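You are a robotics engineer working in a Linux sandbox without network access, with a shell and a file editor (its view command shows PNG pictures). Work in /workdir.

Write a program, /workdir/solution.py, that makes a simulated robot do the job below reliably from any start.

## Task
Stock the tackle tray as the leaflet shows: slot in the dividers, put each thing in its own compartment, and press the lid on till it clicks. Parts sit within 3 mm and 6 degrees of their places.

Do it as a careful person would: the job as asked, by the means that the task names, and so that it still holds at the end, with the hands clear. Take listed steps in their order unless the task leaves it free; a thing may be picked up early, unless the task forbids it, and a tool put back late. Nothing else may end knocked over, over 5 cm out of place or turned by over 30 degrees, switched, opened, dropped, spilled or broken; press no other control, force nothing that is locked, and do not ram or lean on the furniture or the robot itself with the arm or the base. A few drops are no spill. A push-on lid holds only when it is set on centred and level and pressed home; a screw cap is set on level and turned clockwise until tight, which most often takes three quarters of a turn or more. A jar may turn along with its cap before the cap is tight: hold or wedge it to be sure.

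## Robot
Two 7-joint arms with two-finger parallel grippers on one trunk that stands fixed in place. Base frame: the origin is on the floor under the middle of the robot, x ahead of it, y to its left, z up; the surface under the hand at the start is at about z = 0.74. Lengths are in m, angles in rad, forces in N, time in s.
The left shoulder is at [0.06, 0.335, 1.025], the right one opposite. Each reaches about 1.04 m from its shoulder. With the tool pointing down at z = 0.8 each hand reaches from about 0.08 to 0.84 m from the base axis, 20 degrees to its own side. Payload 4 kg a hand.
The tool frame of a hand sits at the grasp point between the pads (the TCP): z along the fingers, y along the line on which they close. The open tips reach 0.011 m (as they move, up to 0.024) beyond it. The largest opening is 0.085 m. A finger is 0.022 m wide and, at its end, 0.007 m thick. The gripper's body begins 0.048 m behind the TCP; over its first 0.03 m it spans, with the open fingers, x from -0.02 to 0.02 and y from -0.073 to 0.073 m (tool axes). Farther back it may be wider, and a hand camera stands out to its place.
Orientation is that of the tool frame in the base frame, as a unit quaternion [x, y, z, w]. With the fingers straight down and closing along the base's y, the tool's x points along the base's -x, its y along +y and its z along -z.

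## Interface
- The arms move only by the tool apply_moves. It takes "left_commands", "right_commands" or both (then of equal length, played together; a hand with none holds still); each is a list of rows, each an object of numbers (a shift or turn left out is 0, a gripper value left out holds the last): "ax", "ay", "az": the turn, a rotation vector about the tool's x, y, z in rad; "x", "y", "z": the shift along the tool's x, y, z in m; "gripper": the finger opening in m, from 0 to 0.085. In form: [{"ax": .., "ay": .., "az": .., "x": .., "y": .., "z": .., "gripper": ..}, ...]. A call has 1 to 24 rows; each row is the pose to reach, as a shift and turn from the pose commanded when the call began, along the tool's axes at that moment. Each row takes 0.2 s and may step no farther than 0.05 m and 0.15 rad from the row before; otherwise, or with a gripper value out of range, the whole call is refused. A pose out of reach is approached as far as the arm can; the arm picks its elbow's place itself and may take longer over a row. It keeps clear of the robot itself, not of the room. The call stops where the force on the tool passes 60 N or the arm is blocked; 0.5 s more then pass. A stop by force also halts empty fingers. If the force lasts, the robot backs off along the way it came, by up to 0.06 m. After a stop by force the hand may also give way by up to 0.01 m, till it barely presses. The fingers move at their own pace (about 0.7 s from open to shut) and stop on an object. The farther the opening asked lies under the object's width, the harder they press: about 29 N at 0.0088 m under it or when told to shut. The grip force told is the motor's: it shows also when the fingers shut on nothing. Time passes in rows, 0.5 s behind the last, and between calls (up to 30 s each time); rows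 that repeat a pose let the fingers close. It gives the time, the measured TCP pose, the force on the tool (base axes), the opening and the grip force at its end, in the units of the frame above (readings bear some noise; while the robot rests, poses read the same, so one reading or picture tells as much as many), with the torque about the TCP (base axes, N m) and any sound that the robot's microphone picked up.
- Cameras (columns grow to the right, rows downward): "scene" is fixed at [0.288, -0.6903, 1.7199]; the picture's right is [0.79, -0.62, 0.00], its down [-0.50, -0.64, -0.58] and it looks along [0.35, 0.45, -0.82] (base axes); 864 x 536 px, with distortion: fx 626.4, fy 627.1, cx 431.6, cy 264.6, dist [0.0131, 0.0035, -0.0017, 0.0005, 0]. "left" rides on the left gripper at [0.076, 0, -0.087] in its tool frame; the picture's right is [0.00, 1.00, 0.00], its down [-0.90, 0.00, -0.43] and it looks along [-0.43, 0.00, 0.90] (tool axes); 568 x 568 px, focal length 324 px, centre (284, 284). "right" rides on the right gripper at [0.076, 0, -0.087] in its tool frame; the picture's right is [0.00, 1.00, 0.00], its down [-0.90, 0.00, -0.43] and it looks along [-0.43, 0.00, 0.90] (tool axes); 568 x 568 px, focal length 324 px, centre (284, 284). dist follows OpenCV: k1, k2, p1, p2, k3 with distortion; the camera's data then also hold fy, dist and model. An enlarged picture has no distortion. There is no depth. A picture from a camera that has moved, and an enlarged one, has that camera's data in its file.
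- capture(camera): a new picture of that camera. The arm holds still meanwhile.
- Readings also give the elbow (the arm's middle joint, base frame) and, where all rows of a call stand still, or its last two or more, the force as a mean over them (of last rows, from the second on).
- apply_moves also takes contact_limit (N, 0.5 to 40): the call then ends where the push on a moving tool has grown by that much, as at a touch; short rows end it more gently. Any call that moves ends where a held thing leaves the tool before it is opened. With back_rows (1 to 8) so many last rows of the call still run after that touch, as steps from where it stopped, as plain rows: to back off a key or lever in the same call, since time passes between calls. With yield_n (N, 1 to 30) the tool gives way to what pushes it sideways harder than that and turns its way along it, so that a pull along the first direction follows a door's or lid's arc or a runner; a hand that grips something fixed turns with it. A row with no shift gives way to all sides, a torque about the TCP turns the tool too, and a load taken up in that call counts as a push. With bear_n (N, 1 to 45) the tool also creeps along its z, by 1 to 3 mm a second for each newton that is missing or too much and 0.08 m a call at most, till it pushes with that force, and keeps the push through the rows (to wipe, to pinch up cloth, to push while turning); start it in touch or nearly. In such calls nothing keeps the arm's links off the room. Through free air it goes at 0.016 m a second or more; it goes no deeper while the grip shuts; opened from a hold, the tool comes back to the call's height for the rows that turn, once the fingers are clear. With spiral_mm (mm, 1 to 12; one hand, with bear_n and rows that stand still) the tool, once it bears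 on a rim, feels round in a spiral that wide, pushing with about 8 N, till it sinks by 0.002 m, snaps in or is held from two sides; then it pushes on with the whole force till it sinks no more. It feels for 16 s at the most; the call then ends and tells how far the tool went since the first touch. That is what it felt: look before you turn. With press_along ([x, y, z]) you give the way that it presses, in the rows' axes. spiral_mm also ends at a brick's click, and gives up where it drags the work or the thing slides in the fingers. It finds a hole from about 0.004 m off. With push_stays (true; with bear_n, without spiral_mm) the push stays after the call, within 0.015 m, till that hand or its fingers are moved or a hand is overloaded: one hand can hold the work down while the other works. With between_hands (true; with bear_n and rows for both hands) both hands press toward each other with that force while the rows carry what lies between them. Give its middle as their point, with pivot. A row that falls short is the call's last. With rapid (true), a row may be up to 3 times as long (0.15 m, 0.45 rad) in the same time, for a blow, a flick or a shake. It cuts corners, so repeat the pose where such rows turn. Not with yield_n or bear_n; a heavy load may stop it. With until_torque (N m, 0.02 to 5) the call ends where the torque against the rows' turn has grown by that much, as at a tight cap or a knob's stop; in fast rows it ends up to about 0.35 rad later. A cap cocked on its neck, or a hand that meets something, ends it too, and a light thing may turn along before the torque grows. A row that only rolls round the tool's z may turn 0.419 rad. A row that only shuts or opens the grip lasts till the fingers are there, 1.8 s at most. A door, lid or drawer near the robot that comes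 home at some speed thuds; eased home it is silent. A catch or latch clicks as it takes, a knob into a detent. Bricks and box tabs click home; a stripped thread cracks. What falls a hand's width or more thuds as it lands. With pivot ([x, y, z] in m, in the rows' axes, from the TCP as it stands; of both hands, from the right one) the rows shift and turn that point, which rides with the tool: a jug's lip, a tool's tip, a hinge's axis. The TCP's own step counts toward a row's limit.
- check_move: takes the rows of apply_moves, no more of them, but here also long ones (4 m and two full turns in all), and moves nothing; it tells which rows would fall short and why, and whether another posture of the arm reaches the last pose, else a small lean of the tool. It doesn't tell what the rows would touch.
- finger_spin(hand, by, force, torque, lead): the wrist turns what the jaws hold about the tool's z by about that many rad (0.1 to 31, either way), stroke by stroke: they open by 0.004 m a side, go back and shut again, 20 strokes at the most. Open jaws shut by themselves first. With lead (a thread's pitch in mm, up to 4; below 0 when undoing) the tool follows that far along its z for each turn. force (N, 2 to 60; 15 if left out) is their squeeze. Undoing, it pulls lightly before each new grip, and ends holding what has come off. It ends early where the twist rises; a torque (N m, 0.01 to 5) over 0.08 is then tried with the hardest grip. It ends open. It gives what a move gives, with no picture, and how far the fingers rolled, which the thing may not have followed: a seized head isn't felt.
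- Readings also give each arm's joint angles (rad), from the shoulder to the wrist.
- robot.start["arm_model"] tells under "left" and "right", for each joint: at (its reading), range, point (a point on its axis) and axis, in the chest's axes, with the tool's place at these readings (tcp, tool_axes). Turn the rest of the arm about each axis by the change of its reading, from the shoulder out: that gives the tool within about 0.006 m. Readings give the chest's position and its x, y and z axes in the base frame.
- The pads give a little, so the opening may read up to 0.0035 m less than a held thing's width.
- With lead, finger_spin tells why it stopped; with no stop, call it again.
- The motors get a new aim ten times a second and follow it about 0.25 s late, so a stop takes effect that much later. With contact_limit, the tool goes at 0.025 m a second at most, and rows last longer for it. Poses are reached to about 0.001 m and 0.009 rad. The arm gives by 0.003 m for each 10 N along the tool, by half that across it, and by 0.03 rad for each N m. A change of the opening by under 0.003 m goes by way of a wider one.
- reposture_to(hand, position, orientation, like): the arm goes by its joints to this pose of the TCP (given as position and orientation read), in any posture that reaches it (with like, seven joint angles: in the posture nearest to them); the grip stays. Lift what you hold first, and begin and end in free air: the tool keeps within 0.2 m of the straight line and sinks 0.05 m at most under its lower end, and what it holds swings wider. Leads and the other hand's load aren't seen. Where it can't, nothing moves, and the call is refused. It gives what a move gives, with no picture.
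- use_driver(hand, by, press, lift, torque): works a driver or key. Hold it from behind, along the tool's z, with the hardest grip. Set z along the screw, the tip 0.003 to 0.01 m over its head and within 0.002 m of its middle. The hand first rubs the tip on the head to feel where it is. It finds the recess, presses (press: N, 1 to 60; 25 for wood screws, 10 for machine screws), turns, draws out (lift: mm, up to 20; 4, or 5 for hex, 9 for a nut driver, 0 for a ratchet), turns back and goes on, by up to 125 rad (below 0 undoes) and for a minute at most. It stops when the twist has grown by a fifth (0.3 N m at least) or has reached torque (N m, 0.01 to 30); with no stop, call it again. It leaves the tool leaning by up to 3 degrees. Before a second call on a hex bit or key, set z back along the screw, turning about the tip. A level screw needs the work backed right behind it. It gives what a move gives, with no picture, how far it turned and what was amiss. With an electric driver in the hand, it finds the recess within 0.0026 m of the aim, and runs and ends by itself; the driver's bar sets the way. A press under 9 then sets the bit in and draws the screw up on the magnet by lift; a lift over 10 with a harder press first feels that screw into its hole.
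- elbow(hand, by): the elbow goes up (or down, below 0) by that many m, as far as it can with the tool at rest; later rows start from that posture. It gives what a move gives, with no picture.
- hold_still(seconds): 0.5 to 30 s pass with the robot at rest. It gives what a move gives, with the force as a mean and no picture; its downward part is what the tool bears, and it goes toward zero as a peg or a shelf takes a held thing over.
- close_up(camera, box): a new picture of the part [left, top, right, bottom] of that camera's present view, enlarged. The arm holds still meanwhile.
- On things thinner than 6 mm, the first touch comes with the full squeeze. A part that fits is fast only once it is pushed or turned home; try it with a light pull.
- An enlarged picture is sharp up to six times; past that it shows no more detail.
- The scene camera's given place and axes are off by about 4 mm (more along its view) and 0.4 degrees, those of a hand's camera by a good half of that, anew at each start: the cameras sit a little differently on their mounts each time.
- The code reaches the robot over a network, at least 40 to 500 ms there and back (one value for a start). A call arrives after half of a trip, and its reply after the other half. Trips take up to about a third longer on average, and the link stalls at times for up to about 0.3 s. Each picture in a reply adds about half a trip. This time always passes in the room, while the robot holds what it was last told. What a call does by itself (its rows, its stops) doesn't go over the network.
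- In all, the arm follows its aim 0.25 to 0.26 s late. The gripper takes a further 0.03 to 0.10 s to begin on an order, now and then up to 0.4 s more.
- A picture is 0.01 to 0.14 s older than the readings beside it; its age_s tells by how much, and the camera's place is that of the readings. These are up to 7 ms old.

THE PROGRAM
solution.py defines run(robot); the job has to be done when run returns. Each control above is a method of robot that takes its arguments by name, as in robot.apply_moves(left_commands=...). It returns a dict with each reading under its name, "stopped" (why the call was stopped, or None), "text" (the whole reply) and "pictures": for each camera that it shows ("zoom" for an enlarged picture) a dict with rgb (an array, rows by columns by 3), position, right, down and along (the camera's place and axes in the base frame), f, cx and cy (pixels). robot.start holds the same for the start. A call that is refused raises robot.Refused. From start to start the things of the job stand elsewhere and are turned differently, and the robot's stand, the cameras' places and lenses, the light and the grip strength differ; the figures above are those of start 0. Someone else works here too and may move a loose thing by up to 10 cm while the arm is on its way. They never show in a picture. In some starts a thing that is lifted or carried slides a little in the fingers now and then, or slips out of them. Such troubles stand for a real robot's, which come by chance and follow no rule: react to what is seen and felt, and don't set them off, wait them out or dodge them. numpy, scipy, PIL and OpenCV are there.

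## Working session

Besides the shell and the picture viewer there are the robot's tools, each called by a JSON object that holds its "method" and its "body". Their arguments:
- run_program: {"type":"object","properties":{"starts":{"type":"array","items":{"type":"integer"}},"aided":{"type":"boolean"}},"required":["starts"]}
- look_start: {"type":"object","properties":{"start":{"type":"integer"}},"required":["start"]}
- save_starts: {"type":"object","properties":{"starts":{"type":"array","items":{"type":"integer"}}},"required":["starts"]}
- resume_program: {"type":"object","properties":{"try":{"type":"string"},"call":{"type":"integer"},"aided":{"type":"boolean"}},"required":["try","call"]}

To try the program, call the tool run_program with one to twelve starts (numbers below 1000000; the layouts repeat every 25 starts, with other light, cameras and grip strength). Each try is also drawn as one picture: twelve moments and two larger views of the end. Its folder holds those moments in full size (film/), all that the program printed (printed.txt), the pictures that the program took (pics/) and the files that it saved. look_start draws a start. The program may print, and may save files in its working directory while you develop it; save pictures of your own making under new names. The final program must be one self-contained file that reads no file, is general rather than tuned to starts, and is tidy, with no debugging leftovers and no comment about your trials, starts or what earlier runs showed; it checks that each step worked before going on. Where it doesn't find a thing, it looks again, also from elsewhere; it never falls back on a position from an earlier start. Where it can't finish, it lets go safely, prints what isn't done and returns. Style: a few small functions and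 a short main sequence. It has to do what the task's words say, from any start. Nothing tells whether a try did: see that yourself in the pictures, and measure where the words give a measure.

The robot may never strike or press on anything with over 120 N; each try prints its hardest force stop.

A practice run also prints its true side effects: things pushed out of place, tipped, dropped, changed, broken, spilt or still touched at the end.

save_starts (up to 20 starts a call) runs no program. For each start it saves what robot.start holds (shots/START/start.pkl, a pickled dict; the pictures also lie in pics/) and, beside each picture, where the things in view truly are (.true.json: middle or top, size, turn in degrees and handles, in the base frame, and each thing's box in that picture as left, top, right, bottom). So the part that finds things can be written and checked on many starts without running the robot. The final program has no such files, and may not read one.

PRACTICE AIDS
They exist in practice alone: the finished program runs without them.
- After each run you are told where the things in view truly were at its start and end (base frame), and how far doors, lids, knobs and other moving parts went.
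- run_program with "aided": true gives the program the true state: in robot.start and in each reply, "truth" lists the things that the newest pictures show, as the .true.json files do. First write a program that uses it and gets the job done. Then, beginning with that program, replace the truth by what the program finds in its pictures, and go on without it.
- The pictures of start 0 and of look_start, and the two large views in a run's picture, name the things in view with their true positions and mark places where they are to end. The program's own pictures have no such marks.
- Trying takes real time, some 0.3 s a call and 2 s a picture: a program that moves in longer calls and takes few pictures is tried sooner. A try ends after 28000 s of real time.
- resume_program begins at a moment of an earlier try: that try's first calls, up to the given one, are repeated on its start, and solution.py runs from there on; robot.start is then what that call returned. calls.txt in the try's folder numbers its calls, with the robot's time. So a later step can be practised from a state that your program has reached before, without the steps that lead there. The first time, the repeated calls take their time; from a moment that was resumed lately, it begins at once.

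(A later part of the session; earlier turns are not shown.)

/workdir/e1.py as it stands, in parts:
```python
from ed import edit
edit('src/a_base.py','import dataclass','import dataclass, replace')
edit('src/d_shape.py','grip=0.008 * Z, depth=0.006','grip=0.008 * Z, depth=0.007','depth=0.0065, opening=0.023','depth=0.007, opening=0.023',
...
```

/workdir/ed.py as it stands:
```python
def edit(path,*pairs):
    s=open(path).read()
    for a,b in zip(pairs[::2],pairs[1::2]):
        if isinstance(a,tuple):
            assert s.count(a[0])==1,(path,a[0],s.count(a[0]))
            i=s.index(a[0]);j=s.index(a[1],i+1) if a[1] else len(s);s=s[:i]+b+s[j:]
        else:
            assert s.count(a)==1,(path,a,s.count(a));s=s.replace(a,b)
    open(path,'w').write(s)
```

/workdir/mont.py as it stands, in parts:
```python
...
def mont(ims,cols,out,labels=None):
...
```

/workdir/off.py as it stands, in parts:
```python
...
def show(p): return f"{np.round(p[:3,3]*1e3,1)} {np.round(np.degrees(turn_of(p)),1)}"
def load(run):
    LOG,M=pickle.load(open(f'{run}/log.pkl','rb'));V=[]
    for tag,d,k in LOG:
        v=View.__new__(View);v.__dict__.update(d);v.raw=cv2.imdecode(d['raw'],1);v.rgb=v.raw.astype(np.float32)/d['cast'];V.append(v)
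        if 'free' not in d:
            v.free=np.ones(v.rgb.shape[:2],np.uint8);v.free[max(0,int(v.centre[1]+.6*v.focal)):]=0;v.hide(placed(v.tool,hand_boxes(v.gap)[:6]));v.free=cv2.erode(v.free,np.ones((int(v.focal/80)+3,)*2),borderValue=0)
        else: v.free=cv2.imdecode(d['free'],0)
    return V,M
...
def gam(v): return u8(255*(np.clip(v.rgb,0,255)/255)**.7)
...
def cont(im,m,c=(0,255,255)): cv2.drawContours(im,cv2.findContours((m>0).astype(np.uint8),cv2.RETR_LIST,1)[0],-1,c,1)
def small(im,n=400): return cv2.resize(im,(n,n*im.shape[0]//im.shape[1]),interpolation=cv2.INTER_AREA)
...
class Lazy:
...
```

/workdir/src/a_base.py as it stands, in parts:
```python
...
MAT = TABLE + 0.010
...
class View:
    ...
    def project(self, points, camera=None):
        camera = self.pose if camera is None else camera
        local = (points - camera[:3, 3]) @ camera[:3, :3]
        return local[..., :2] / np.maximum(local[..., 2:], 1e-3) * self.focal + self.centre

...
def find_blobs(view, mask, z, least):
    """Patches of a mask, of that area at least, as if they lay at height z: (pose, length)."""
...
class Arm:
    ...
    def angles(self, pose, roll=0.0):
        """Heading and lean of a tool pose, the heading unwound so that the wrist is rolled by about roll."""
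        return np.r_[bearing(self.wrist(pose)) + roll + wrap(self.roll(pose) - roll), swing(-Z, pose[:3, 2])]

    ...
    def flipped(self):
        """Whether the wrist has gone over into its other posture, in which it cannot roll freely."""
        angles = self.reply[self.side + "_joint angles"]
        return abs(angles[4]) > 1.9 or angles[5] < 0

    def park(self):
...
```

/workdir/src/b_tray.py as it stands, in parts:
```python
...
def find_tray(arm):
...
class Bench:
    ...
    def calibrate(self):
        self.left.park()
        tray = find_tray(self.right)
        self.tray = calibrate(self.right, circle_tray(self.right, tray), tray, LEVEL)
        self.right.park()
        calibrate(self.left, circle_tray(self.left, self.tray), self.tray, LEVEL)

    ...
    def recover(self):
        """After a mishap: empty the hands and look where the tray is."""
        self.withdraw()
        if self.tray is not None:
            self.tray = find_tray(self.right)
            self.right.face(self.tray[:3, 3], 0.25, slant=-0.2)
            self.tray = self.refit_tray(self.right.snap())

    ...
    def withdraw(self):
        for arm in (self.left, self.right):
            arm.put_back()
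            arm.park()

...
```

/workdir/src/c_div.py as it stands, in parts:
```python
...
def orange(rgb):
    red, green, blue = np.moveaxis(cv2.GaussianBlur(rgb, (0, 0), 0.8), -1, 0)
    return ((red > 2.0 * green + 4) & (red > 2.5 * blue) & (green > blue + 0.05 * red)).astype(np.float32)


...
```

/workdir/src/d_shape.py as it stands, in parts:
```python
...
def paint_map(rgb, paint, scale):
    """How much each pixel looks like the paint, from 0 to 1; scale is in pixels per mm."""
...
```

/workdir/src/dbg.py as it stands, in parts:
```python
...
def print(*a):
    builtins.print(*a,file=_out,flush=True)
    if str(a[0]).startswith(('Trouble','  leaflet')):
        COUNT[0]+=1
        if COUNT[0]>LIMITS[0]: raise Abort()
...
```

```bash
cd /workdir && cat src/g_lid.py src/h_main.py src/dbg.py src/x_full.py src/x_prof.py src/x_res.py mk.sh
```

```text
# ---------------------------------------------------------------- the lid
# Its frame lies in the middle of the underside of its skirt, with y along the handle.

LID_HALF, LID_TOP, HANDLE_TOP = np.array([0.0944, 0.1394]), 0.0098, 0.028
LID_CORNERS = np.c_[LID_HALF * [(1, 1), (-1, 1), (-1, -1), (1, -1)], [LID_TOP] * 4]
LID_FRAME = along_lines([(0.98 * a + 0.02 * b, 0.02 * a + 0.98 * b) for a, b in zip(LID_CORNERS, np.roll(LID_CORNERS, 1, 0))], 0.004)
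LID = box((*-LID_HALF - 0.0013, 0), (*LID_HALF + 0.0013, LID_TOP))
LID_PLACE = frame(-0.007 * Z)
HANDLE = along_lines([[(x, -0.03, HANDLE_TOP), (x, 0.03, HANDLE_TOP)] for x in (-0.003, 0, 0.003)], 0.004)


def navy(rgb):
    """How much bluer than the mat and the wood each pixel is."""
    red, green, blue = np.moveaxis(rgb, -1, 0)
    return np.maximum(100 * (blue - np.maximum(red, 0.5 * (red + green))) / (cv2.blur(green, (15, 15)) + 15), 0)


def match_lid(view, pose, reach):
    return match_strips(view, navy(view.rgb), pose, LID_FRAME, 0.0026, reach, 1.0)


def match_lid_outline(view, pose, reach):
    return match_outline(view, navy(view.rgb), pose, LID, reach, 1.0)


def fit_lid(views, pose):
    leeway = [0.007] * 3 + [0.05] * 3
    pose, count = fit_pose(match_lid, views, pose, leeway, (0.01, 0.005, 0.002))
    print('  lid',[v.n for v in views],show(pose),count)
    if count < 50:
        raise Trouble("the lid is not where it was")
    return fit_pose(match_lid_outline, views, pose, leeway, (0.003, 0.001))[0]


def spot_lid(view, z):
    grid = Grid(view.pose[:3, 3], 0.4, 0.002)
    points = grid.points(z + LID_TOP)
    response = np.minimum(sample(navy(view.rgb), view.project(points)) / 20, 1) * view.shows(points)
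    response = cv2.morphologyEx(response, cv2.MORPH_TOPHAT, np.ones((13, 13)))
    return find_pattern(grid, response, z, np.r_[LID_FRAME[0], HANDLE[0]], np.radians(np.arange(-90, 90, 1.5)))


def find_lid(bench):
    arm = bench.right
    for x, y in ((-0.1, -0.36), (-0.05, -0.1), (-0.1, -0.55), (0.05, -0.4)):
        arm.face(placed(bench.tray, (x, y, 0)), 0.34, slant=-0.2)
        view = arm.snap()
        pose, score = max((spot_lid(view, z) for z in np.linspace(MAT, RIM, 3)), key=lambda found: found[1])
        print('  spot lid',show(pose),score)
        if score > 0.25:
            views = []
            for twist in (1.2, -1.2):
                arm.face(pose[:3, 3], 0.28, twist, -0.35)
                views.append(arm.snap())
            return fit_lid(views, pose)
    raise Trouble("the lid was not found")


def take_lid(bench):
    """Pinch the lid's handle; gives the tool's pose in the lid's frame."""
    arm, hold = bench.right, pinch(0.0135 * Z, attitude(-np.pi / 2), 0.014)
    pose = find_lid(bench)
    grasp = min((nudged(pose @ hold, [0, 0, 0, 0, 0, half]) for half in (0, np.pi)), key=lambda grasp: abs(arm.roll(grasp)))
    arm.travel(shifted(grasp, 0.025 * Z), gap=0.04)
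    arm.home_in(shifted(grasp, 0.025 * Z))
    view = arm.snap()
    print('  handle',np.median(sample(navy(view.rgb), view.project(placed(pose, HANDLE[0])))))
    if np.median(sample(navy(view.rgb), view.project(placed(pose, HANDLE[0])))) < 12:
        raise Trouble("the lid has moved")
    arm.take(grasp, 0.014)
    return hold


def set_lid_on(bench, hold):
    """Lower the lid, centred and level, until its skirt is round the rim."""
    arm = bench.right
    arm.travel(bench.tray @ frame(0.03 * Z) @ hold)
    for aside in 0.0012 * np.array([0 * X, 0 * X, Y, -Y, X, -X]):
        arm.move(bench.tray @ frame(0.012 * Z) @ hold, pace=0.005)
        expected = arm.pose @ np.linalg.inv(hold)
        hold = np.linalg.inv(fit_lid(bench.two_views(arm, expected[:3, 3], 0.3), expected)) @ arm.pose
        print('  in hand',between(expected,arm.pose @ np.linalg.inv(hold))*1e3)
        above = bench.tray @ frame(aside + 0.005 * Z) @ hold
        arm.home_in(above, 0.0004)
        arm.feel(above, shifted(above, -0.02 * Z), limit=5, pace=0.001)
        print('  set',(arm.pose - bench.tray @ hold)[:3, 3]*1e3,extra(arm))
        if (arm.pose - bench.tray @ hold)[2, 3] < -0.0045:
            return
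    raise Trouble("the lid does not go over the rim")


def close_lid(bench):
    arm = bench.right
    print('lid')
    bench.watch(arm.other)
    set_lid_on(bench, take_lid(bench))
    for force in (22, 30, 38):
        arm.feel(shifted(arm.aim, -0.02 * Z), limit=force, pace=0.001)
        print('  press',force,arm.pose[:3,3]*1e3,extra(arm))
        if clicked := any(sound in arm.reply["text"] for sound in ("snap", "click")):
            break
    arm.release(0.04)
    pose = fit_lid(bench.two_views(arm, bench.tray[:3, 3], 0.3), bench.tray @ LID_PLACE)
    print('  end',between(bench.tray @ LID_PLACE,pose)*1e3)
    if not clicked or (apart(pose, bench.tray @ LID_PLACE) > TOLERANCE).any():
        raise Trouble("the lid has not clicked home")


# ---------------------------------------------------------------- the job

def do_job(bench):
    """Work through the leaflet's steps; gives what is left undone."""
    if not bench.attempt(bench.calibrate):
        return "the dividers, the tackle and the lid"
    tackle = Tackle(bench)
    for count in range(len(SLOTS)):
        if not bench.attempt(slot_divider, tackle, count, tries=6):
            return f"{len(SLOTS) - count} of the dividers, the tackle and the lid"
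    stock(tackle)
    if missing := [thing.name for thing in tackle.things if not thing.done]:
        return f"the {', the '.join(missing)} and the lid"
    undone = [f"the exact placing of the {thing.name}" for thing in tackle.things if (thing.error(bench.tray) > TOLERANCE).any()]
    return " and ".join(undone + ["the lid"] * (not bench.attempt(close_lid, bench)))


def run(robot):
    bench = Bench(robot)
    undone = do_job(bench)
    bench.attempt(bench.withdraw)
    print(f"Not done: {undone}." if undone else "The tray is stocked and its lid has clicked on.")
# ---- debug
import pickle, time
LOG=[]
def keep(tag,v,**k):
    d=dict(v.__dict__);d['rgb']=d['grey']=None;d['free']=cv2.imencode('.png',v.free)[1];d['raw']=cv2.imencode('.png',v.raw)[1];LOG.append((tag,d,k))
_vi=View.__init__
def _init(self,picture,arm):
    _vi(self,picture,arm);self.raw=picture['rgb'];self.tool=arm.pose;self.gap=arm.gap;self.other=(arm.other.pose,arm.other.gap);self.cast=arm.cast.copy();self.side=arm.side;self.n=len(LOG);self.t=arm.reply['t'];keep('v',self)
View.__init__=_init
np.set_printoptions(suppress=True,linewidth=200,precision=2)
def show(p): return f"{np.round(p[:3,3]*1e3,1)} {np.round(np.degrees(turn_of(p)),2)}"
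def extra(arm): return [l[:150] for l in arm.reply['text'].split('\n') if not l.startswith(('left_','right_','t:','chest')) and 'joints allow' not in l and 'as was asked' not in l]
import builtins
_out=open('out.txt','w')
COUNT=[0]
class Abort(Exception): pass
def print(*a):
    builtins.print(*a,file=_out,flush=True)
    if str(a[0]).startswith(('Trouble','  leaflet')):
        COUNT[0]+=1
        if COUNT[0]>LIMITS[0]: raise Abort()
LIMITS=[12,3000,4200]
T0=time.time();SPENT={}
def clock(): return f"wall {time.time()-T0:.0f} cpu {time.process_time():.0f} "+' '.join(f'{k[:5]} {n}/{s:.0f}' for k,(n,s) in SPENT.items())
class Timed:
    def __init__(s,robot): s.robot=robot;s.start=robot.start;s.Refused=robot.Refused
    def __getattr__(s,k):
        def f(**kw):
            t=time.time();r=getattr(s.robot,k)(**kw);n,x=SPENT.get(k,(0,0));SPENT[k]=(n+1,x+time.time()-t)
            if 'heard' in r['text']: print('  HEARD',[l for l in r['text'].split('\n') if 'heard' in l],r.get('t'))
            if r.get('t',0)>LIMITS[1] or time.time()-T0>LIMITS[2]: raise Abort()
            return r
        return f
NOTES=[]
def note(tag,name,views,pose): NOTES.append((tag,name,[v.n for v in views],pose))
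def tilt(p): return np.degrees(np.arccos(np.clip(p[2,2],-1,1)))
def att(p): return f"{np.round(p[:3,3]*1e3)} {np.round(Rotation.from_matrix(p[:3,:3]@attitude(0)).as_euler('ZXY',degrees=True))}"
_run=run
def run(robot):
  try: _run(Timed(robot))
  except Abort: print('ABORT')
  except Exception:
    import traceback;print(traceback.format_exc())
  finally: print('END',clock());pickle.dump((LOG,NOTES),open('log.pkl','wb'))
LIMITS[:]=[14,1400,2700]
def _run(robot):
    lp=np.array(robot.start['left_position']);rng=np.random.default_rng(int(abs(robot.start['pictures']['scene']['position'][0])*1e6))
    mode=[k for k,p in [(4, [0.5064, 0.1961, 1.0517]), (4, [0.4288, 0.1661, 1.0757]), (11, [0.4799, 0.2553, 1.0483]), (12, [0.4611, 0.2875, 1.0561])] if np.linalg.norm(lp-p)<.003]
    b=Bench(robot);b.attempt(b.calibrate);T=Tackle(b);r=b.right
    global enter_slot
    _e=enter_slot;n=[0];k1,k2=rng.integers(1,5),rng.integers(7,10)
    def enter_slot(bench,place,hold,by_ends):
        n[0]+=1
        if not mode and n[0] in (k1,k2):
            if n[0]==k2: d=np.array([*[(0,.008),(.025,.015),(.045,.018),(.035,-.012)][rng.integers(4)],.06])
            else:
                d=((b.tray@place)-r.aim)[:3,3];d[1]-=rng.uniform(.01,.1);d[0]-=rng.choice([0,0,.01,.02]);d[2]=.07
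            print('  DROP',n[0],d*1e3)
            r.move(shifted(r.aim,.06*Z),r.eased(shifted(r.aim,d)),rest=0);r.taken_at=None;r.grip(.03);raise Slip('let fall')
        _e(bench,place,hold,by_ends)
    for count in range(8):
        if not b.attempt(slot_divider,T,count,tries=6): return
    if not mode: return b.attempt(b.withdraw)
    b.attempt(T.chart)
    for th in [T.things[i] for i in (10,9)]:
        stow(T,th,np.inf)
        if th.corrections==0:
            h=replace(th,lane=th.lane+rng.choice([-.2,.2]),span=np.add(th.span,rng.uniform(-.08,.08)));b.attempt(drag,T,th,h,tries=1);th.done=False;stow(T,th,np.inf)
    for i in {4:(0,1),11:(1,3),12:(4,0)}[mode[0]]: stow(T,T.things[i],np.inf)
    b.attempt(b.withdraw)
def run(robot):
  try: _run(Timed(robot))
  except Abort: print('ABORT')
  except Exception:
    import traceback;print(traceback.format_exc())
  finally: print('END',clock());pickle.dump((LOG,NOTES),open('log.pkl','wb'))
def run(robot):
    b=Bench(robot);r=b.right
    def where():
        t=robot.capture(camera='right')['truth']
        t=t if isinstance(t,list) else sum(t.values(),[])
        d=[x for x in t if 'divider' in str(x.get('name',x.get('what',x))) and x['middle'][0]>.58]
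        return (np.array(d[0]['middle']),np.radians([v for k,v in d[0].items() if 'turn' in k or 'yaw' in k][0]%180)) if d else (None,None)
    c=np.array([.6322,-.208,.755]);p=pinch(c+.001*Z,attitude(np.radians(73.5)),0)
    r.travel(shifted(p,.05*Z),gap=0);r.home_in(shifted(p,.05*Z));r.feel(shifted(p,-.005*Z),limit=2,pace=.003)
    with suppress(Slip): r.slide(shifted(spun(r.pose,.29),[-.003,.005,0]));r.move(shifted(p,.06*Z),pace=.008)
    for lean,g in ((0,.0575),(0,.0565),(0,.0555),(25,.057),(25,.056),(25,.055),(36,.056),(36,.054)):
      try:
        r.face(c,.17);c,yaw=where();c[2]=.754
        ax=attitude(yaw-np.pi/2)@turn(np.radians(lean)*Y);low=-.011*np.sign(round(ax[2,0],3))*ax[:,0]
        p=pinch(c+.0002*lean*X-low,ax,.065);hover=nudged(p,[0,0,-.05,0,0,0])
        def tip(): return round((r.pose[:3,3]+tip_length(r.gap)*r.pose[:3,2]+low)[2]*1e3,2)
        r.travel(hover,gap=.065);r.home_in(hover)
        ok=r.feel(nudged(p,[0,0,.005,0,0,0]),limit=3,pace=.003);print(lean,g,c*1e3,round(np.degrees(yaw)),tip(),r.gap,r.force)
        if tip()<756:
          r.move(nudged(r.aim,[0,0,tip_length(r.gap)-tip_length(.0573)-.0003,0,0,0]));r.grip(g);print('   shut',r.gap,tip(),r.force,r.reply['right_gripper_force'])
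          r.aim=r.pose;at=r.pose
          r.move(shifted(at,.008*Z),pace=.002);print('   up',r.gap,r.reply['right_gripper_force'],(lambda w:w if w is None else w*1e3)(where()[0]));r.feel(at)
        r.grip(.066);r.move(hover,pace=.01)
      except Trouble as e: print(e);r.aim=r.pose
#!/bin/bash
cd /workdir; cat src/[a-h]_*.py src/dbg.py src/x_$1.py > solution.py; mkdir -p /tmp/smoke; cd /tmp/smoke; python - <<'E'
import runpy,pickle
class R:
    start=pickle.load(open('/workdir/shots/104/start.pkl','rb'))
    class Refused(Exception): pass
    def __getattr__(s,k): raise SystemExit('smoke ok')
runpy.run_path('/workdir/solution.py')['run'](R());print(open('out.txt').read())
E
```

```bash
cd /workdir && python - <<'E'
import pickle,glob,numpy as np
np.set_printoptions(precision=2,suppress=True,linewidth=200)
A=[]
for f in sorted(glob.glob('shots/*/start.pkl'),key=lambda f:int(f.split('/')[1])):
    s=pickle.load(open(f,'rb'))
    for side in ('left','right'):
        a=np.array(s[side+'_joint angles']);A.append(a)
        if abs(a[0])>1.0 or a[1]<0.1 or abs(a[2])>1.2: print(f,side,a,s[side+'_position'])
A=np.array(A);print(len(A));print(np.percentile(A,[0,5,50,95,100],axis=0))
print([(j['range']) for j in s['arm_model']['left']['joints']] if 'joints' in s['arm_model']['left'] else s['arm_model']['left'])
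E
grep -h "REPOSTURE\|short" runs/02[15]*/out.txt | cut -c1-220 | head -30
```

```text
shots/6/start.pkl right [-0.9   0.56 -1.55  1.52  0.56  1.6   2.52] [0.4384, -0.3213, 1.0865]
shots/7/start.pkl left [-0.62  0.76 -1.42  1.4   0.75  1.59  2.42] [0.5198, 0.2941, 1.0344]
shots/9/start.pkl right [ 2.12 -0.63  1.42  1.61  0.62  1.63  2.45] [0.4351, -0.3262, 1.0811]
shots/11/start.pkl left [-0.59  0.48 -1.46  1.49  0.47  1.59  2.29] [0.4129, 0.2031, 1.1007]
shots/11/start.pkl right [-0.53  0.58 -1.21  1.5   0.54  1.44  2.44] [0.4842, -0.2468, 1.0324]
shots/15/start.pkl right [-0.86  0.68 -1.58  1.63  0.68  1.53  2.38] [0.4438, -0.3137, 1.0383]
shots/17/start.pkl right [-0.75  0.63 -1.48  1.55  0.62  1.53  2.41] [0.46, -0.2897, 1.0498]
shots/18/start.pkl right [-0.67  0.33 -1.32  1.57  0.33  1.49  2.48] [0.4018, -0.2237, 1.0905]
shots/23/start.pkl left [ 2.07 -0.67  1.35  1.65  0.65  1.64  2.42] [0.4241, 0.3403, 1.0767]
shots/111/start.pkl left [ 2.46 -0.82  1.44  1.54  0.82  1.69  2.19] [0.4799, 0.2553, 1.0483]
58
[[-0.9  -0.82 -1.58  1.2  -0.39  1.28 -2.83]
 [-0.69  0.1  -1.46  1.27  0.11  1.3   2.27]
 [-0.09  0.47 -0.73  1.44  0.35  1.43  2.48]
 [ 0.88  0.64  0.97  1.61  0.66  1.6   2.63]
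 [ 2.46  0.76  1.44  1.65  0.82  1.69  2.65]]
{'at': [-0.07976, 0.28798, -0.66933, 1.48929, 0.17907, 1.42628, 2.54609], 'range': [[-3.05433, 3.05433], [-2.19911, 2.19911], [-3.05433, 3.05433], [0.03491, 2.53073], [-3.05433, 3.05433], [-2.04204, 2.04204], [-3.05433, 3.05433]], 'point': [[0.06, 0.33, -0.1284], [0.0596, 0.3354, 0.0], [0.1186, 0.3465, 0.2017], [0.1748, 0.3459, 0.4046], [0.3422, 0.225, 0.3757], [0.4289, 0.1661, 0.3604], [0.4288, 0.166, 0.193]], 'axis': [[0.0, 0.0, -1.0], [-0.0797, 0.9968, 0.0], [0.2831, 0.0226, 0.9588], [0.5305, 0.8292, -0.1762], [0.8194, -0.5548, -0.144], [0.5607, 0.828, 0.0], [0.0, 0.0, -1.0]], 'slides': [False, False, False, False, False, False, False], 'tcp': [0.4288, 0.166, 0.0509], 'tool_axes': [[-1.0, -0.0004, 0.0], [-0.0004, 1.0, 0.0], [0.0, 0.0, -1.0]]}
  REPOSTURE left [-1.353, 0.876, -1.524, 1.602, -2.271, -1.518, 2.354]
  REPOSTURE right [-0.105, 0.396, 0.686, 1.662, 2.876, -1.18, -2.864]
  short ['left hand out of reach, approached as far as the arm can: row 14 (row 14: joint 1 at its end (1 is at the shoulder); short by 0.025 m and 0.0 rad)'] [3.061, -1.183, 1.651, 1.248, 1.321, 1.613, -1.934]
Trouble: the left arm fell short. at [610.5  75.3 904.7] [ 420.8 -571.1  980. ] t 35.9
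  short ['left hand out of reach, approached as far as the arm can: row 14 (row 14: joint 1 at its end (1 is at the shoulder); short by 0.026 m and 0.017 rad)'] [3.06, -1.218, 1.593, 1.243, 1.367, 1.656, -1.934]
Trouble: the left arm fell short. at [611.1  76.2 903.7] [ 419.4 -569.8  978.8] t 70.4
  short ['left hand out of reach, approached as far as the arm can: row 14 (row 14: joint 1 at its end (1 is at the shoulder); short by 0.026 m and 0.017 rad)'] [3.06, -1.216, 1.593, 1.248, 1.365, 1.655, -1.946]
Trouble: the left arm fell short. at [609.2  75.5 904.3] [ 420.6 -571.6  980.7] t 105.4
  short ['left hand out of reach, approached as far as the arm can: row 15 (row 15: joint 1 at its end (1 is at the shoulder); short by 0.031 m and 0.017 rad)'] [3.061, -1.215, 1.595, 1.251, 1.367, 1.656, -1.951]
Trouble: the left arm fell short. at [608.9  75.1 905.1] [ 419.3 -568.5  981.1] t 144.9
  short ['left hand out of reach, approached as far as the arm can: row 18 (row 18: joint 1 at its end (1 is at the shoulder); short by 0.012 m and 0.087 rad)'] [3.06, -1.018, 1.595, 1.477, 1.148, 1.381, -0.911]
Trouble: the left arm fell short. at [516.6 -21.8 965.8] [ 681.4 -425.3  991.1] t 450.4
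  short ['left hand out of reach, approached as far as the arm can: row 18 (row 18: joint 1 at its end (1 is at the shoulder); short by 0.01 m and 0.07 rad)'] [3.06, -0.951, 1.688, 1.497, 1.084, 1.299, -0.862]
Trouble: the left arm fell short. at [514.8 -20.5 963.8] [ 681.3 -423.5  992.4] t 479.1
  short ['left hand out of reach, approached as far as the arm can: row 18 (row 18: joint 1 at its end (1 is at the shoulder); short by 0.008 m and 0.07 rad)'] [3.061, -1.005, 1.62, 1.485, 1.136, 1.363, -0.883]
Trouble: the left arm fell short. at [514.7 -21.1 962.6] [ 681.7 -424.3  992.2] t 507.8
  short ['left hand out of reach, approached as far as the arm can: row 18 (row 18: joint 1 at its end (1 is at the shoulder); short by 0.007 m and 0.07 rad)'] [3.06, -0.995, 1.627, 1.499, 1.134, 1.351, -0.894]
Trouble: the left arm fell short. at [512.4 -21.2 962.8] [ 682.7 -426.1  992.4] t 537.9
  short ['left hand out of reach, approached as far as the arm can: row 18 (row 18: joint 1 at its end (1 is at the shoulder); short by 0.008 m and 0.07 rad)'] [3.058, -1.0, 1.641, 1.463, 1.131, 1.349, -0.862]
Trouble: the left arm fell short. at [526.9 -19.4 963.7] [ 682.7 -425.2  990.9] t 566.6
  short ['left hand out of reach, approached as far as the arm can: row 19 (row 19: joint 1 at its end (1 is at the shoulder); short by 0.016 m and 0.122 rad)'] [3.063, -0.949, 1.655, 1.538, 1.098, 1.325, -0.855]
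Trouble: the left arm fell short. at [496.9 -20.5 965. ] [ 682.5 -424.3  990.3] t 595.8
  short ['left hand out of reach, approached as far as the arm can: row 19 (row 19: joint 1 at its end (1 is at the shoulder); short by 0.01 m and 0.105 rad)'] [3.06, -1.038, 1.595, 1.456, 1.187, 1.408, -0.827]
Trouble: the left arm fell short. at [531.7 -12.7 961.2] [ 683.1 -424.8  991.3] t 625.9
  short ['left hand out of reach, approached as far as the arm can: row 17 (row 17: joint 1 at its end (1 is at the shoulder); short by 0.011 m and 0.087 rad)'] [3.06, -1.038, 1.632, 1.377, 1.145, 1.374, -0.946]
Trouble: the left arm fell short. at [554.4 -17.6 965. ] [ 683.5 -425.   990.7] t 657.2
  short ['left hand out of reach, approached as far as the arm can: row 17 (row 17: joint 1 at its end (1 is at the shoulder); short by 0.014 m and 0.105 rad)'] [3.06, -1.025, 1.6, 1.447, 1.131, 1.367, -0.977]
Trouble: the left arm fell short. at [522.4 -27.1 967.7] [ 683.7 -423.9  991.9] t 686.8
  short ['left hand out of reach, approached as far as the arm can: row 17 (row 17: joint 1 at its end (1 is at the shoulder); short by 0.012 m and 0.087 rad)'] [3.06, -1.03, 1.602, 1.447, 1.14, 1.368, -0.97]
Trouble: the left arm fell short. at [524.4 -26.5 965. ] [ 681.9 -423.4  992.3] t 715.1
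```

```bash
cd /workdir && cat off.py t22.py t25.py vw.py dv.sh sm.sh; ls runs | tail -30; nproc; free -g
```

```text
import glob,sys,os
def load_src(*names):
    return ''.join(open(f'/workdir/src/{n}.py').read() for n in names)
exec(''.join(open(f).read() for f in sorted(glob.glob('/workdir/src/[a-h]_*.py'))))
import pickle,time
from mont import mont
np.set_printoptions(suppress=True,linewidth=200,precision=2)
def show(p): return f"{np.round(p[:3,3]*1e3,1)} {np.round(np.degrees(turn_of(p)),1)}"
def load(run):
    LOG,M=pickle.load(open(f'{run}/log.pkl','rb'));V=[]
    for tag,d,k in LOG:
        v=View.__new__(View);v.__dict__.update(d);v.raw=cv2.imdecode(d['raw'],1);v.rgb=v.raw.astype(np.float32)/d['cast'];V.append(v)
        if 'free' not in d:
            v.free=np.ones(v.rgb.shape[:2],np.uint8);v.free[max(0,int(v.centre[1]+.6*v.focal)):]=0;v.hide(placed(v.tool,hand_boxes(v.gap)[:6]));v.free=cv2.erode(v.free,np.ones((int(v.focal/80)+3,)*2),borderValue=0)
        else: v.free=cv2.imdecode(d['free'],0)
    return V,M
def u8(a): return np.ascontiguousarray(np.clip(a,0,255).astype(np.uint8))
def gam(v): return u8(255*(np.clip(v.rgb,0,255)/255)**.7)
def dots(im,px,c=(0,255,255),r=1):
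    for p in px: cv2.circle(im,tuple(np.round(np.clip(p,-99,9999)*16).astype(int).tolist()),int(r*16),c,-1,cv2.LINE_AA,4)
def cont(im,m,c=(0,255,255)): cv2.drawContours(im,cv2.findContours((m>0).astype(np.uint8),cv2.RETR_LIST,1)[0],-1,c,1)
def small(im,n=400): return cv2.resize(im,(n,n*im.shape[0]//im.shape[1]),interpolation=cv2.INTER_AREA)
def kind(name):
    sh={'minnow':MINNOW,'crankbait':CRANKBAIT,'bobber':BOBBER,'sinker':SINKER}[name.split()[1]]
    return sh,{'round':'red','bell':'lead'}.get(name.split()[0],name.split()[0])
def draw(v,sh,p,n=200,zoom=True):
    im=gam(v);dots(im,v.project(placed(p,outline(v,p,sh.hull,60 if v.focal>400 else 16)[0])),r=v.focal/1000)
    for paint,S,w in sh.patches:
        if w>1.5 and v.focal>400:
            vis=(S[:,3:]@p[:3,:3].T)@(v.pose[:3,3]-p[:3,3])>0;dots(im,v.project(placed(p,S[vis,:3]))[::2],(255,0,255),1)
    if zoom:
        h=int((np.ptp(sh.hull,axis=0).max()/2+.012)*v.focal/np.linalg.norm(v.pose[:3,3]-p[:3,3]))
        im=cv2.getRectSubPix(im,(2*h,2*h),tuple(np.clip(v.project(p[:3,3]),0,567).tolist()))
    return small(im,n)
def tilt(p): return np.degrees(np.arccos(np.clip(p[2,2],-1,1)))
TH={t.name:t for t in leaflet()+[Thing('fallen divider',PLATE,'orange',0,(0,0))]}
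def note(*a):pass
def att(p): return f"{np.round(p[:3,3]*1e3)} {np.round(Rotation.from_matrix(p[:3,:3]@attitude(0)).as_euler('ZXY',degrees=True))}"
class Lazy:
    def __init__(s,run):
        run=glob.glob(f'/workdir/runs/{run}*')[0] if '/' not in run else run
        s.LOG,s.N=pickle.load(open(f'{run}/log.pkl','rb'))
    def __getitem__(s,k):
        d=s.LOG[k][1];v=View.__new__(View);v.__dict__.update(d);v.raw=cv2.imdecode(d['raw'],1);v.rgb=v.raw.astype(np.float32)/d['cast'];v.free=cv2.imdecode(d['free'],0);v.grey=v.rgb.mean(2);return v
    def note(s,k): return next((n for n in s.N if k in n[2]),None)
from t11 import *
import off,io,contextlib
def tackle_of(run):
    b,views,V=bench_of(run);T=Tackle(b)
    with contextlib.redirect_stdout(io.StringIO()): T.map_ground(views)
    for th in T.things: th.pose=next((n[3] for n in V.N if n[0]=='inspect' and n[1]==th.name),None)
    T.clutter[morph(T.heights(T.things), cv2.MORPH_DILATE, 25) > 0] = 0
    return b,T
def pl(T,th):
    with contextlib.redirect_stdout(io.StringIO()): m=plan(T,th)
    return ' '.join(f"{m.arm.side} {m.cost:.1f} {m.gap:.3f} {att(m.pick)} {att(m.put)} {m.arm.stretch(m.pick):.3f} {m.arm.stretch(m.put):.3f}".replace('.]',']').replace('. ',' ').split()) if m else None
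if __name__=='__main__':
    b,T=tackle_of('019_start51');th=T.things[4];p=th.pose.copy()
    print('mat',[f(T.grid.points(0)[abs(T.ground-MAT)<1e-4],0)-b.t0[:3,3] for f in (np.min,np.max)])
    for dx in (0,-.005,-.01,-.02):
        th.pose=shifted(p,dx*X);print(dx,pl(T,th))
    th.pose=p
    for k in (0,1):
      for ty in (-.13,-.18,-.28):
        th=T.things[k];b.tray=frame((.74,ty,RIM))
        for o in T.things: o.pose=b.tray@o.place
        th.pose=frame((.6,.12,MAT+.0082),turn(-1.57*Z));print(k,ty,pl(T,th))
from t22 import *
import off
class Stop(Exception): pass
def stop(tag):
    def f(*a,**k): print('   ->',tag,[x for x in a if isinstance(x,np.ndarray)]);raise Stop()
    return f
off.pick_up=stop('pick');off.carry=stop('carry');off.drag=stop('drag');off.att=att
P=lambda a,c:frame(np.array(a,float)/1e3,turn(np.radians(np.array(c,float))))
def go(b,T,pose,lane=0,span=(0,0)):
    s=Thing('f',PLATE,'orange',lane,span,pose);t=time.time()
    try: take_stray(T,s,top_holds(b,slot_place(-1,-2)))
    except Stop: pass
for run,p in ((76,P([597,-256.9,760.5],[143.93,1.33,-.72])),(83,P([567.7,-112,757.8],[0,10.43,-.8])),(86,P([563.8,32.1,751.5],[0,.65,-.46])),(91,P([524.5,-125.9,751.9],[1.56,3.56,179.69]))):
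    b,T=tackle_of(f'021_start{run}');print(run,show(b.tray));go(b,T,p)
    spot=Relief(T,Thing('f',PLATE,'orange',0,(0,0),p)).free_spot()
    if run==76:
        for lane,y,yaw,span in ((-1,-.02,90,(-3,1)),(1,-.07,70,(-3,3)),(0,.022,0,(-3,3)),(-1,-.09,90,(-3,-1))):
            print(' lane',lane,y,yaw);go(b,T,b.tray@frame((lane*LANE,y,-.035),turn(np.radians(yaw)*Z)),lane,span)
        print(' leaning');go(b,T,b.tray@frame((0,.022,-.02),turn(1.3*X)),0,(-3,3))
# usage: vw.py size cols run k k k [run k k]   (k with 'f' suffix = full frame)
from off import *
n,cols=int(sys.argv[1]),int(sys.argv[2]);ims=[];lab=[]
for a in sys.argv[3:]:
    if '_' in a: V=Lazy(a);continue
    k=int(a.rstrip('f'));N=V.note(k);lab.append(a)
    ims.append(draw(V[k],TH[N[1]].shape,N[3],n,zoom='f' not in a) if N else small(gam(V[k]),n))
mont(ims,cols,'view/a.jpg',lab)
#!/bin/bash
# dv.sh run first count
grep -E "^  (inspect|fallen|lift|drag |took [0-9]|staged|slid|NOT C|BLOCK|short)|Trouble|DROP|^swivel|Error" runs/$1/out.txt | awk '/^swivel/{exit} {print}' | sed "s/ at \[.*\] t / t /; s/  */ /g; s/\[ /[/g; s/ \]/]/g; s/\['.*//" | cut -c1-140 | tail -n +${2:-1} | head -${3:-12}
#!/bin/bash
for d in runs/$1*; do echo "== ${d#runs/}"; awk '/^[a-z]/{n=$1" "$2" "$3} /Trouble|Traceback|Error|ABORT|END|Not done|stocked|BLOCKED|HEARD|DROP|REPOSTURE/{print n": "$0}' $d/out.txt | sed 's/ at \[.*\] t / t /; s/  */ /g; s/ cpu.*//' | cut -c1-140; done
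021_start95
021_start97
024_start100
024_start101
024_start103
024_start104
024_start105
024_start106
024_start108
024_start111
024_start112
024_start116
024_start119
024_start129
025_start100
025_start101
025_start103
025_start104
025_start105
025_start106
025_start108
025_start111
025_start112
025_start116
025_start119
025_start129
026_start119
027_start119
028_start119
029_start119
2
               total        used        free      shared  buff/cache   available
Mem:               3           0           3           0           0           3
Swap:              0           0           0
```

```bash
cd /workdir && python - <<'E'
from ed import edit
edit('src/a_base.py','''        """Whether the wrist has gone over into its other posture, in which it cannot roll freely."""''','''        """Whether the shoulder or the wrist is in its other posture, in which the arm cannot move freely."""''',
'return abs(angles[4]) > 1.9 or angles[5] < 0','return (abs(angles[0]) > 1 and angles[1] < 0) or abs(angles[4]) > 1.9 or angles[5] < 0')
edit('src/b_tray.py','''        self.left.park()
        tray = find_tray(self.right)''','''        self.withdraw()
        tray = find_tray(self.right)''')
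edit('src/x_res.py',"x['middle'][0]","x['centre'][0]","d[0]['middle']","d[0]['centre']")
E
cat t11.py; cat runs/029_start119/printed.txt | cut -c1-600 | tail -8
python - <<'E'
from t11 import *
for run,ks in (('025_start108',(20,21)),('025_start116',(13,14,15)),('025_start101',(12,13,14))):
    V=Lazy(run)
    for k in ks:
        v=V[k];print(run,k,v.focal,show(v.pose),[(show(p),round(l*1e3)) for p,l in find_blobs(v,orange(v.rgb),MAT+.01,1e-5)])
E
```

```text
from off import *
import re
class R: pass
def bench_of(run):
    s=int(run.split('start')[1]);robot=R();robot.start=pickle.load(open(f'shots/{s%25}/start.pkl','rb'));b=Bench(robot)
    txt=open(f'runs/{run}/out.txt').read();head=txt[:txt.index('  leaflet')]
    P=lambda a,c:frame(np.array(a.split(),float)/1e3,turn(np.radians(np.array(c.split(),float))))
    b.tray=P(*re.findall(r'tray \[(.*?)\] \[(.*?)\]',head)[-1]);b.t0=P(*re.findall(r'calibrated.*?\[(.*?)\] \[(.*?)\]',head)[0])
    b.rack=[P(*m) for m in re.findall(r'took \[(.*?)\] \[(.*?)\]',head)]
    V=Lazy(run);return b,[V[k] for k in eval(re.search(r'leaflet .*?(\[.*\])',txt)[1])],V
if __name__=='__main__':
  ims=[]
  for run in sorted(glob.glob('runs/016*')):
    b,views,V=bench_of(run[5:]);T=Tackle(b);T.map_ground(views)
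    im=u8(np.dstack([T.wood*200,T.mat*200,T.clutter*255]));dots(im,T.grid.cells(placed(b.t0,[(.17,.2,0),(.17,0,0),(.26,.2,0)]))[:,::-1],(255,255,255),6);cont(im,T.ground>.78,(255,255,0));ims.append(small(im[400:,380:860][::-1,::-1],300))
  mont(ims,4,'view/a.jpg')
  File "solution.py", line 1865, in run
    r.face(c,.17);c,yaw=where();c[2]=.754
                        ~~~~~^^
  File "solution.py", line 1858, in where
    d=[x for x in t if 'divider' in str(x.get('name',x.get('what',x))) and x['middle'][0]>.58]
                                                                           ~^^^^^^^^^^
KeyError: 'middle'
025_start108 20 323.8 [ 710.2  -41.6 1084.1] [142.5 -92.8  -8.8] [('[539.  160.5 760. ] [  0.   0. 149.]', 25), ('[520.2 146.9 760. ] [  0.    0.  110.2]', 26), ('[634.2 134.9 760. ] [ 0.  0. 90.]', 24), ('[528.5  90.3 760. ] [ 0.   0.  69.4]', 14), ('[549.1  84.  760. ] [ 0.   0.  17.4]', 28), ('[484.2 -77.6 760. ] [  0.   0. 180.]', 11), ('[518.7 -78.1 760. ] [  0.   0. 180.]', 56), ('[918.2 -84.6 760. ] [ 0.  0. 90.]', 9), ('[ 513.2 -115.1  760. ] [  0.   0. 180.]', 69), ('[ 600.2 -126.1  760. ] [  0.   0. 180.]', 15), ('[ 646.7 -127.1  760. ] [ 0.  0. 90.]', 6), ('[ 513.7 -152.6  760. ] [0.  0.  1.2]', 72), ('[ 514.3 -189.5  760. ] [0.  0.  2.3]', 76), ('[ 895.2 -203.6  760. ] [  0.    0.  116.6]', 12), ('[ 893.4 -223.7  760. ] [  0.    0.  123.7]', 11), ('[ 921.7 -224.7  760. ] [ 0.   0.  49.4]', 13), ('[ 514.8 -226.6  760. ] [0.  0.  2.4]', 75), ('[ 520.6 -262.8  760. ] [0.  0.  3.4]', 61)]
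025_start108 21 323.8 [ 775.3 -172.3 1085.2] [ 133.1 -106.7  -10.6] [('[545.   83.9 760. ] [0.  0.  2.7]', 40), ('[613.3 -28.3 760. ] [  0.   0. 180.]', 51), ('[915.  -50.3 760. ] [ 0.   0.  81.9]', 12), ('[933.3 -59.3 760. ] [ 0.   0.  85.6]', 23), ('[ 511.4 -108.8  760. ] [  0.    0.  177.6]', 77), ('[ 509.3 -146.3  760. ] [  0.   0. 180.]', 73), ('[ 513.3 -184.8  760. ] [  0.   0. 180.]', 67), ('[ 891.3 -196.8  760. ] [ 0.  0. 90.]', 12), ('[ 912.8 -209.6  760. ] [ 0.   0.  78.7]', 18), ('[ 890.3 -217.3  760. ] [ 0.  0. 90.]', 11), ('[ 517.3 -221.8  760. ] [  0.   0. 180.]', 61), ('[ 522.5 -259.2  760. ] [0. 0. 3.]', 55)]
025_start116 13 323.8 [ 632.1 -194.4  973.6] [ 141.6 -110.6    0.2] [('[ 523.6 -189.4  760. ] [  0.   0. 180.]', 46), ('[ 529.1 -228.4  760. ] [0. 0. 0.]', 39), ('[ 534.3 -266.   760. ] [0.  0.  2.6]', 31), ('[ 639.1 -278.9  760. ] [  0.   0. 180.]', 43), ('[ 539.5 -298.6  760. ] [ 0.  0. 14.]', 24)]
025_start116 14 323.8 [ 719.8 -212.2 1086.6] [ 131.5 -109.   -10.4] [('[ 521.3 -189.2  760. ] [  0.   0. 180.]', 48), ('[ 520.3 -226.7  760. ] [  0.   0. 180.]', 46), ('[ 514.8 -264.7  760. ] [  0.   0. 180.]', 61), ('[ 920.8 -282.7  760. ] [ 0.  0. 90.]', 20), ('[ 513.3 -301.2  760. ] [  0.   0. 180.]', 72), ('[ 512.9 -338.5  760. ] [0.  0.  2.4]', 73), ('[ 505.3 -375.7  760. ] [  0.   0. 180.]', 58), ('[ 886.9 -403.5  760. ] [ 0.   0.  66.8]', 11), ('[ 912.3 -425.7  760. ] [ 0.  0. 90.]', 16)]
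025_start116 15 323.8 [ 780.4 -343.5 1087.3] [ 120.2 -121.7  -11.8] [('[ 519.5 -183.9  760. ] [  0.    0.  177.5]', 62), ('[ 519.5 -221.2  760. ] [  0.    0.  178.5]', 63), ('[ 518.  -258.7  760. ] [  0.    0.  178.2]', 62), ('[ 911.  -258.5  760. ] [ 0.   0.  87.1]', 23), ('[ 517.4 -295.5  760. ] [  0.   0. 180.]', 61), ('[ 520.9 -333.5  760. ] [0. 0. 0.]', 54), ('[ 519.5 -371.5  760. ] [0.  0.  1.8]', 57), ('[ 516.5 -408.2  760. ] [0.  0.  3.9]', 65), ('[ 904.4 -410.   760. ] [ 0.  0. 90.]', 22)]
025_start101 12 323.8 [ 790.6 -169.2 1031.6] [ 133.1 -106.8  -11.5] [('[ 565.1 -123.7  760. ] [  0.   0. 180.]', 68), ('[ 570.1 -161.7  760. ] [  0.   0. 180.]', 54), ('[ 570.5 -200.1  760. ] [  0.    0.  178.3]', 53), ('[ 576.2 -237.3  760. ] [0.  0.  1.4]', 48), ('[ 580.9 -274.5  760. ] [0.  0.  3.3]', 41), ('[ 586.4 -309.5  760. ] [ 0.   0.  12.5]', 34), ('[ 960.3 -312.3  760. ] [ 0.  0. 96.]', 23)]
025_start101 13 323.8 [682.4 -88.6 970.8] [-148.6  101.3    0.3] [('[574.4 -90.6 760. ] [0. 0. 0.]', 49), ('[ 581.9 -129.1  760. ] [  0.   0. 180.]', 36), ('[ 589.7 -163.2  760. ] [ 0.   0.  26.6]', 22), ('[ 595.4 -196.5  760. ] [ 0.   0.  54.5]', 10), ('[ 685.9 -203.6  760. ] [ 0.  0. 90.]', 31)]
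025_start101 14 323.8 [ 765.9 -101.4 1082.4] [ 138.3 -100.1  -10.6] [('[679.6 152.2 760. ] [ 0.   0.  80.5]', 25), ('[662.4 136.1 760. ] [  0.    0.  128.7]', 18), ('[572.9 -89.9 760. ] [  0.   0. 180.]', 47), ('[ 566.5 -128.1  760. ] [0.  0.  2.6]', 60), ('[ 565.4 -165.4  760. ] [  0.   0. 180.]', 64), ('[ 973.1 -170.3  760. ] [ 0.   0.  78.7]', 23), ('[ 653.4 -201.4  760. ] [0. 0. 0.]', 12), ('[ 563.9 -201.5  760. ] [0.  0.  1.4]', 71), ('[ 563.5 -239.2  760. ] [0.  0.  2.2]', 74), ('[ 563.1 -276.6  760. ] [0.  0.  3.4]', 74), ('[ 933.4 -291.4  760. ] [ 0.  0. 90.]', 13), ('[ 933.9 -310.4  760. ] [ 0.  0. 90.]', 9), ('[ 565.1 -313.   760. ] [0.  0.  2.4]', 64)]
```

```bash
cd /workdir && python - <<'E'
from t11 import *
ims=[]
for run,ks,pt in (('025_start108',(20,21),(.62,-.126,.77)),('025_start116',(14,15),(.639,-.279,.77)),('025_start101',(14,15),(.675,-.2,.77))):
    V=Lazy(run)
    for k in ks:
        v=V[k];im=gam(v);cont(im,orange(v.rgb));c=v.project(np.array(pt));ims.append(cv2.resize(cv2.getRectSubPix(im,(160,160),tuple(c.tolist())),(400,400),interpolation=cv2.INTER_CUBIC))
mont(ims,3,'view/a.jpg')
E
```

```text
(no output)
```

View /workdir/view/a.jpg

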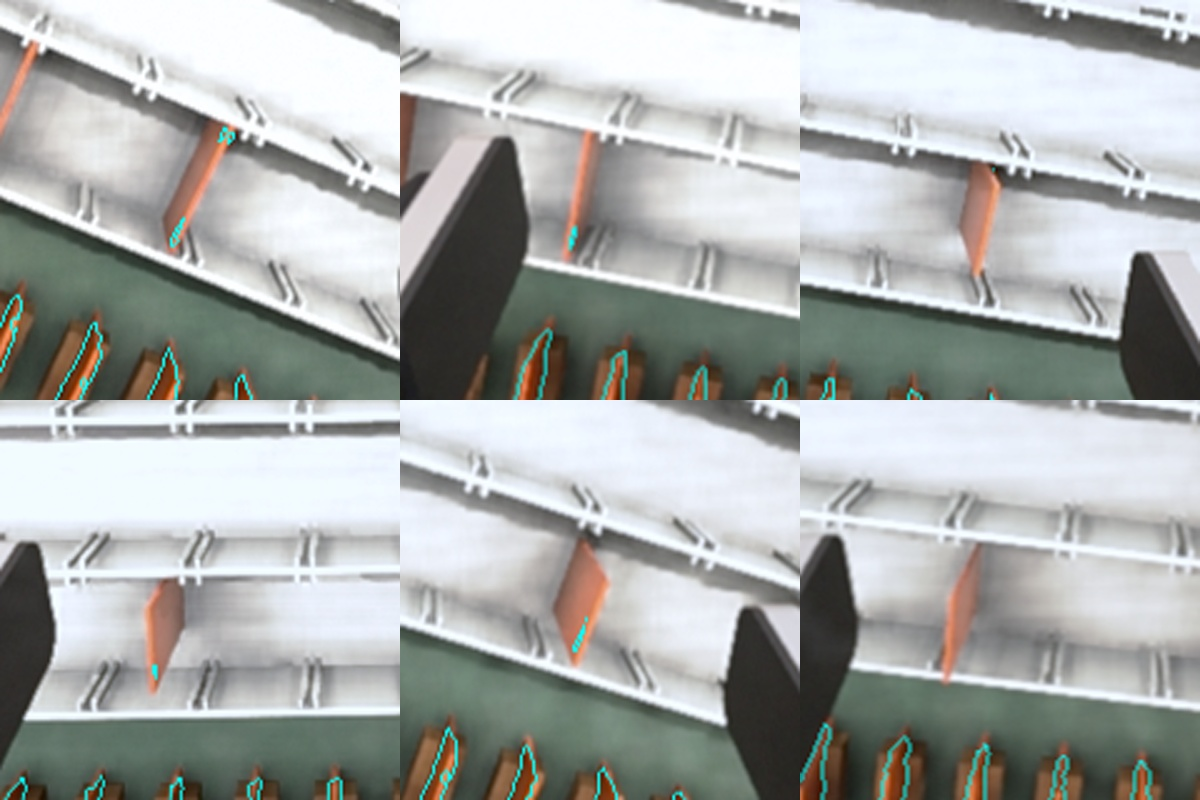

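```bash
cd /workdir && python - <<'E'
from t11 import *
ims=[]
for run,ks,pt in (('025_start108',(20,21),(.62,-.126,.77)),('025_start116',(14,15),(.639,-.279,.77)),('025_start101',(14,15),(.675,-.2,.77))):
    V=Lazy(run)
    for k in ks:
        v=V[k];im=gam(v);m=paint_map(v.rgb,'orange',1);cont(im,m>.5);ims.append(small(im,400))
        print(run,k,[(show(p),round(l*1e3)) for p,l in find_blobs(v,m,MAT+.01,5e-5) if np.linalg.norm(p[:3,3]-pt)<.04])
mont(ims,3,'view/a.jpg')
E
```

```text
025_start108 20 []
025_start108 21 []
025_start116 14 []
025_start116 15 []
025_start101 14 []
025_start101 15 []
```

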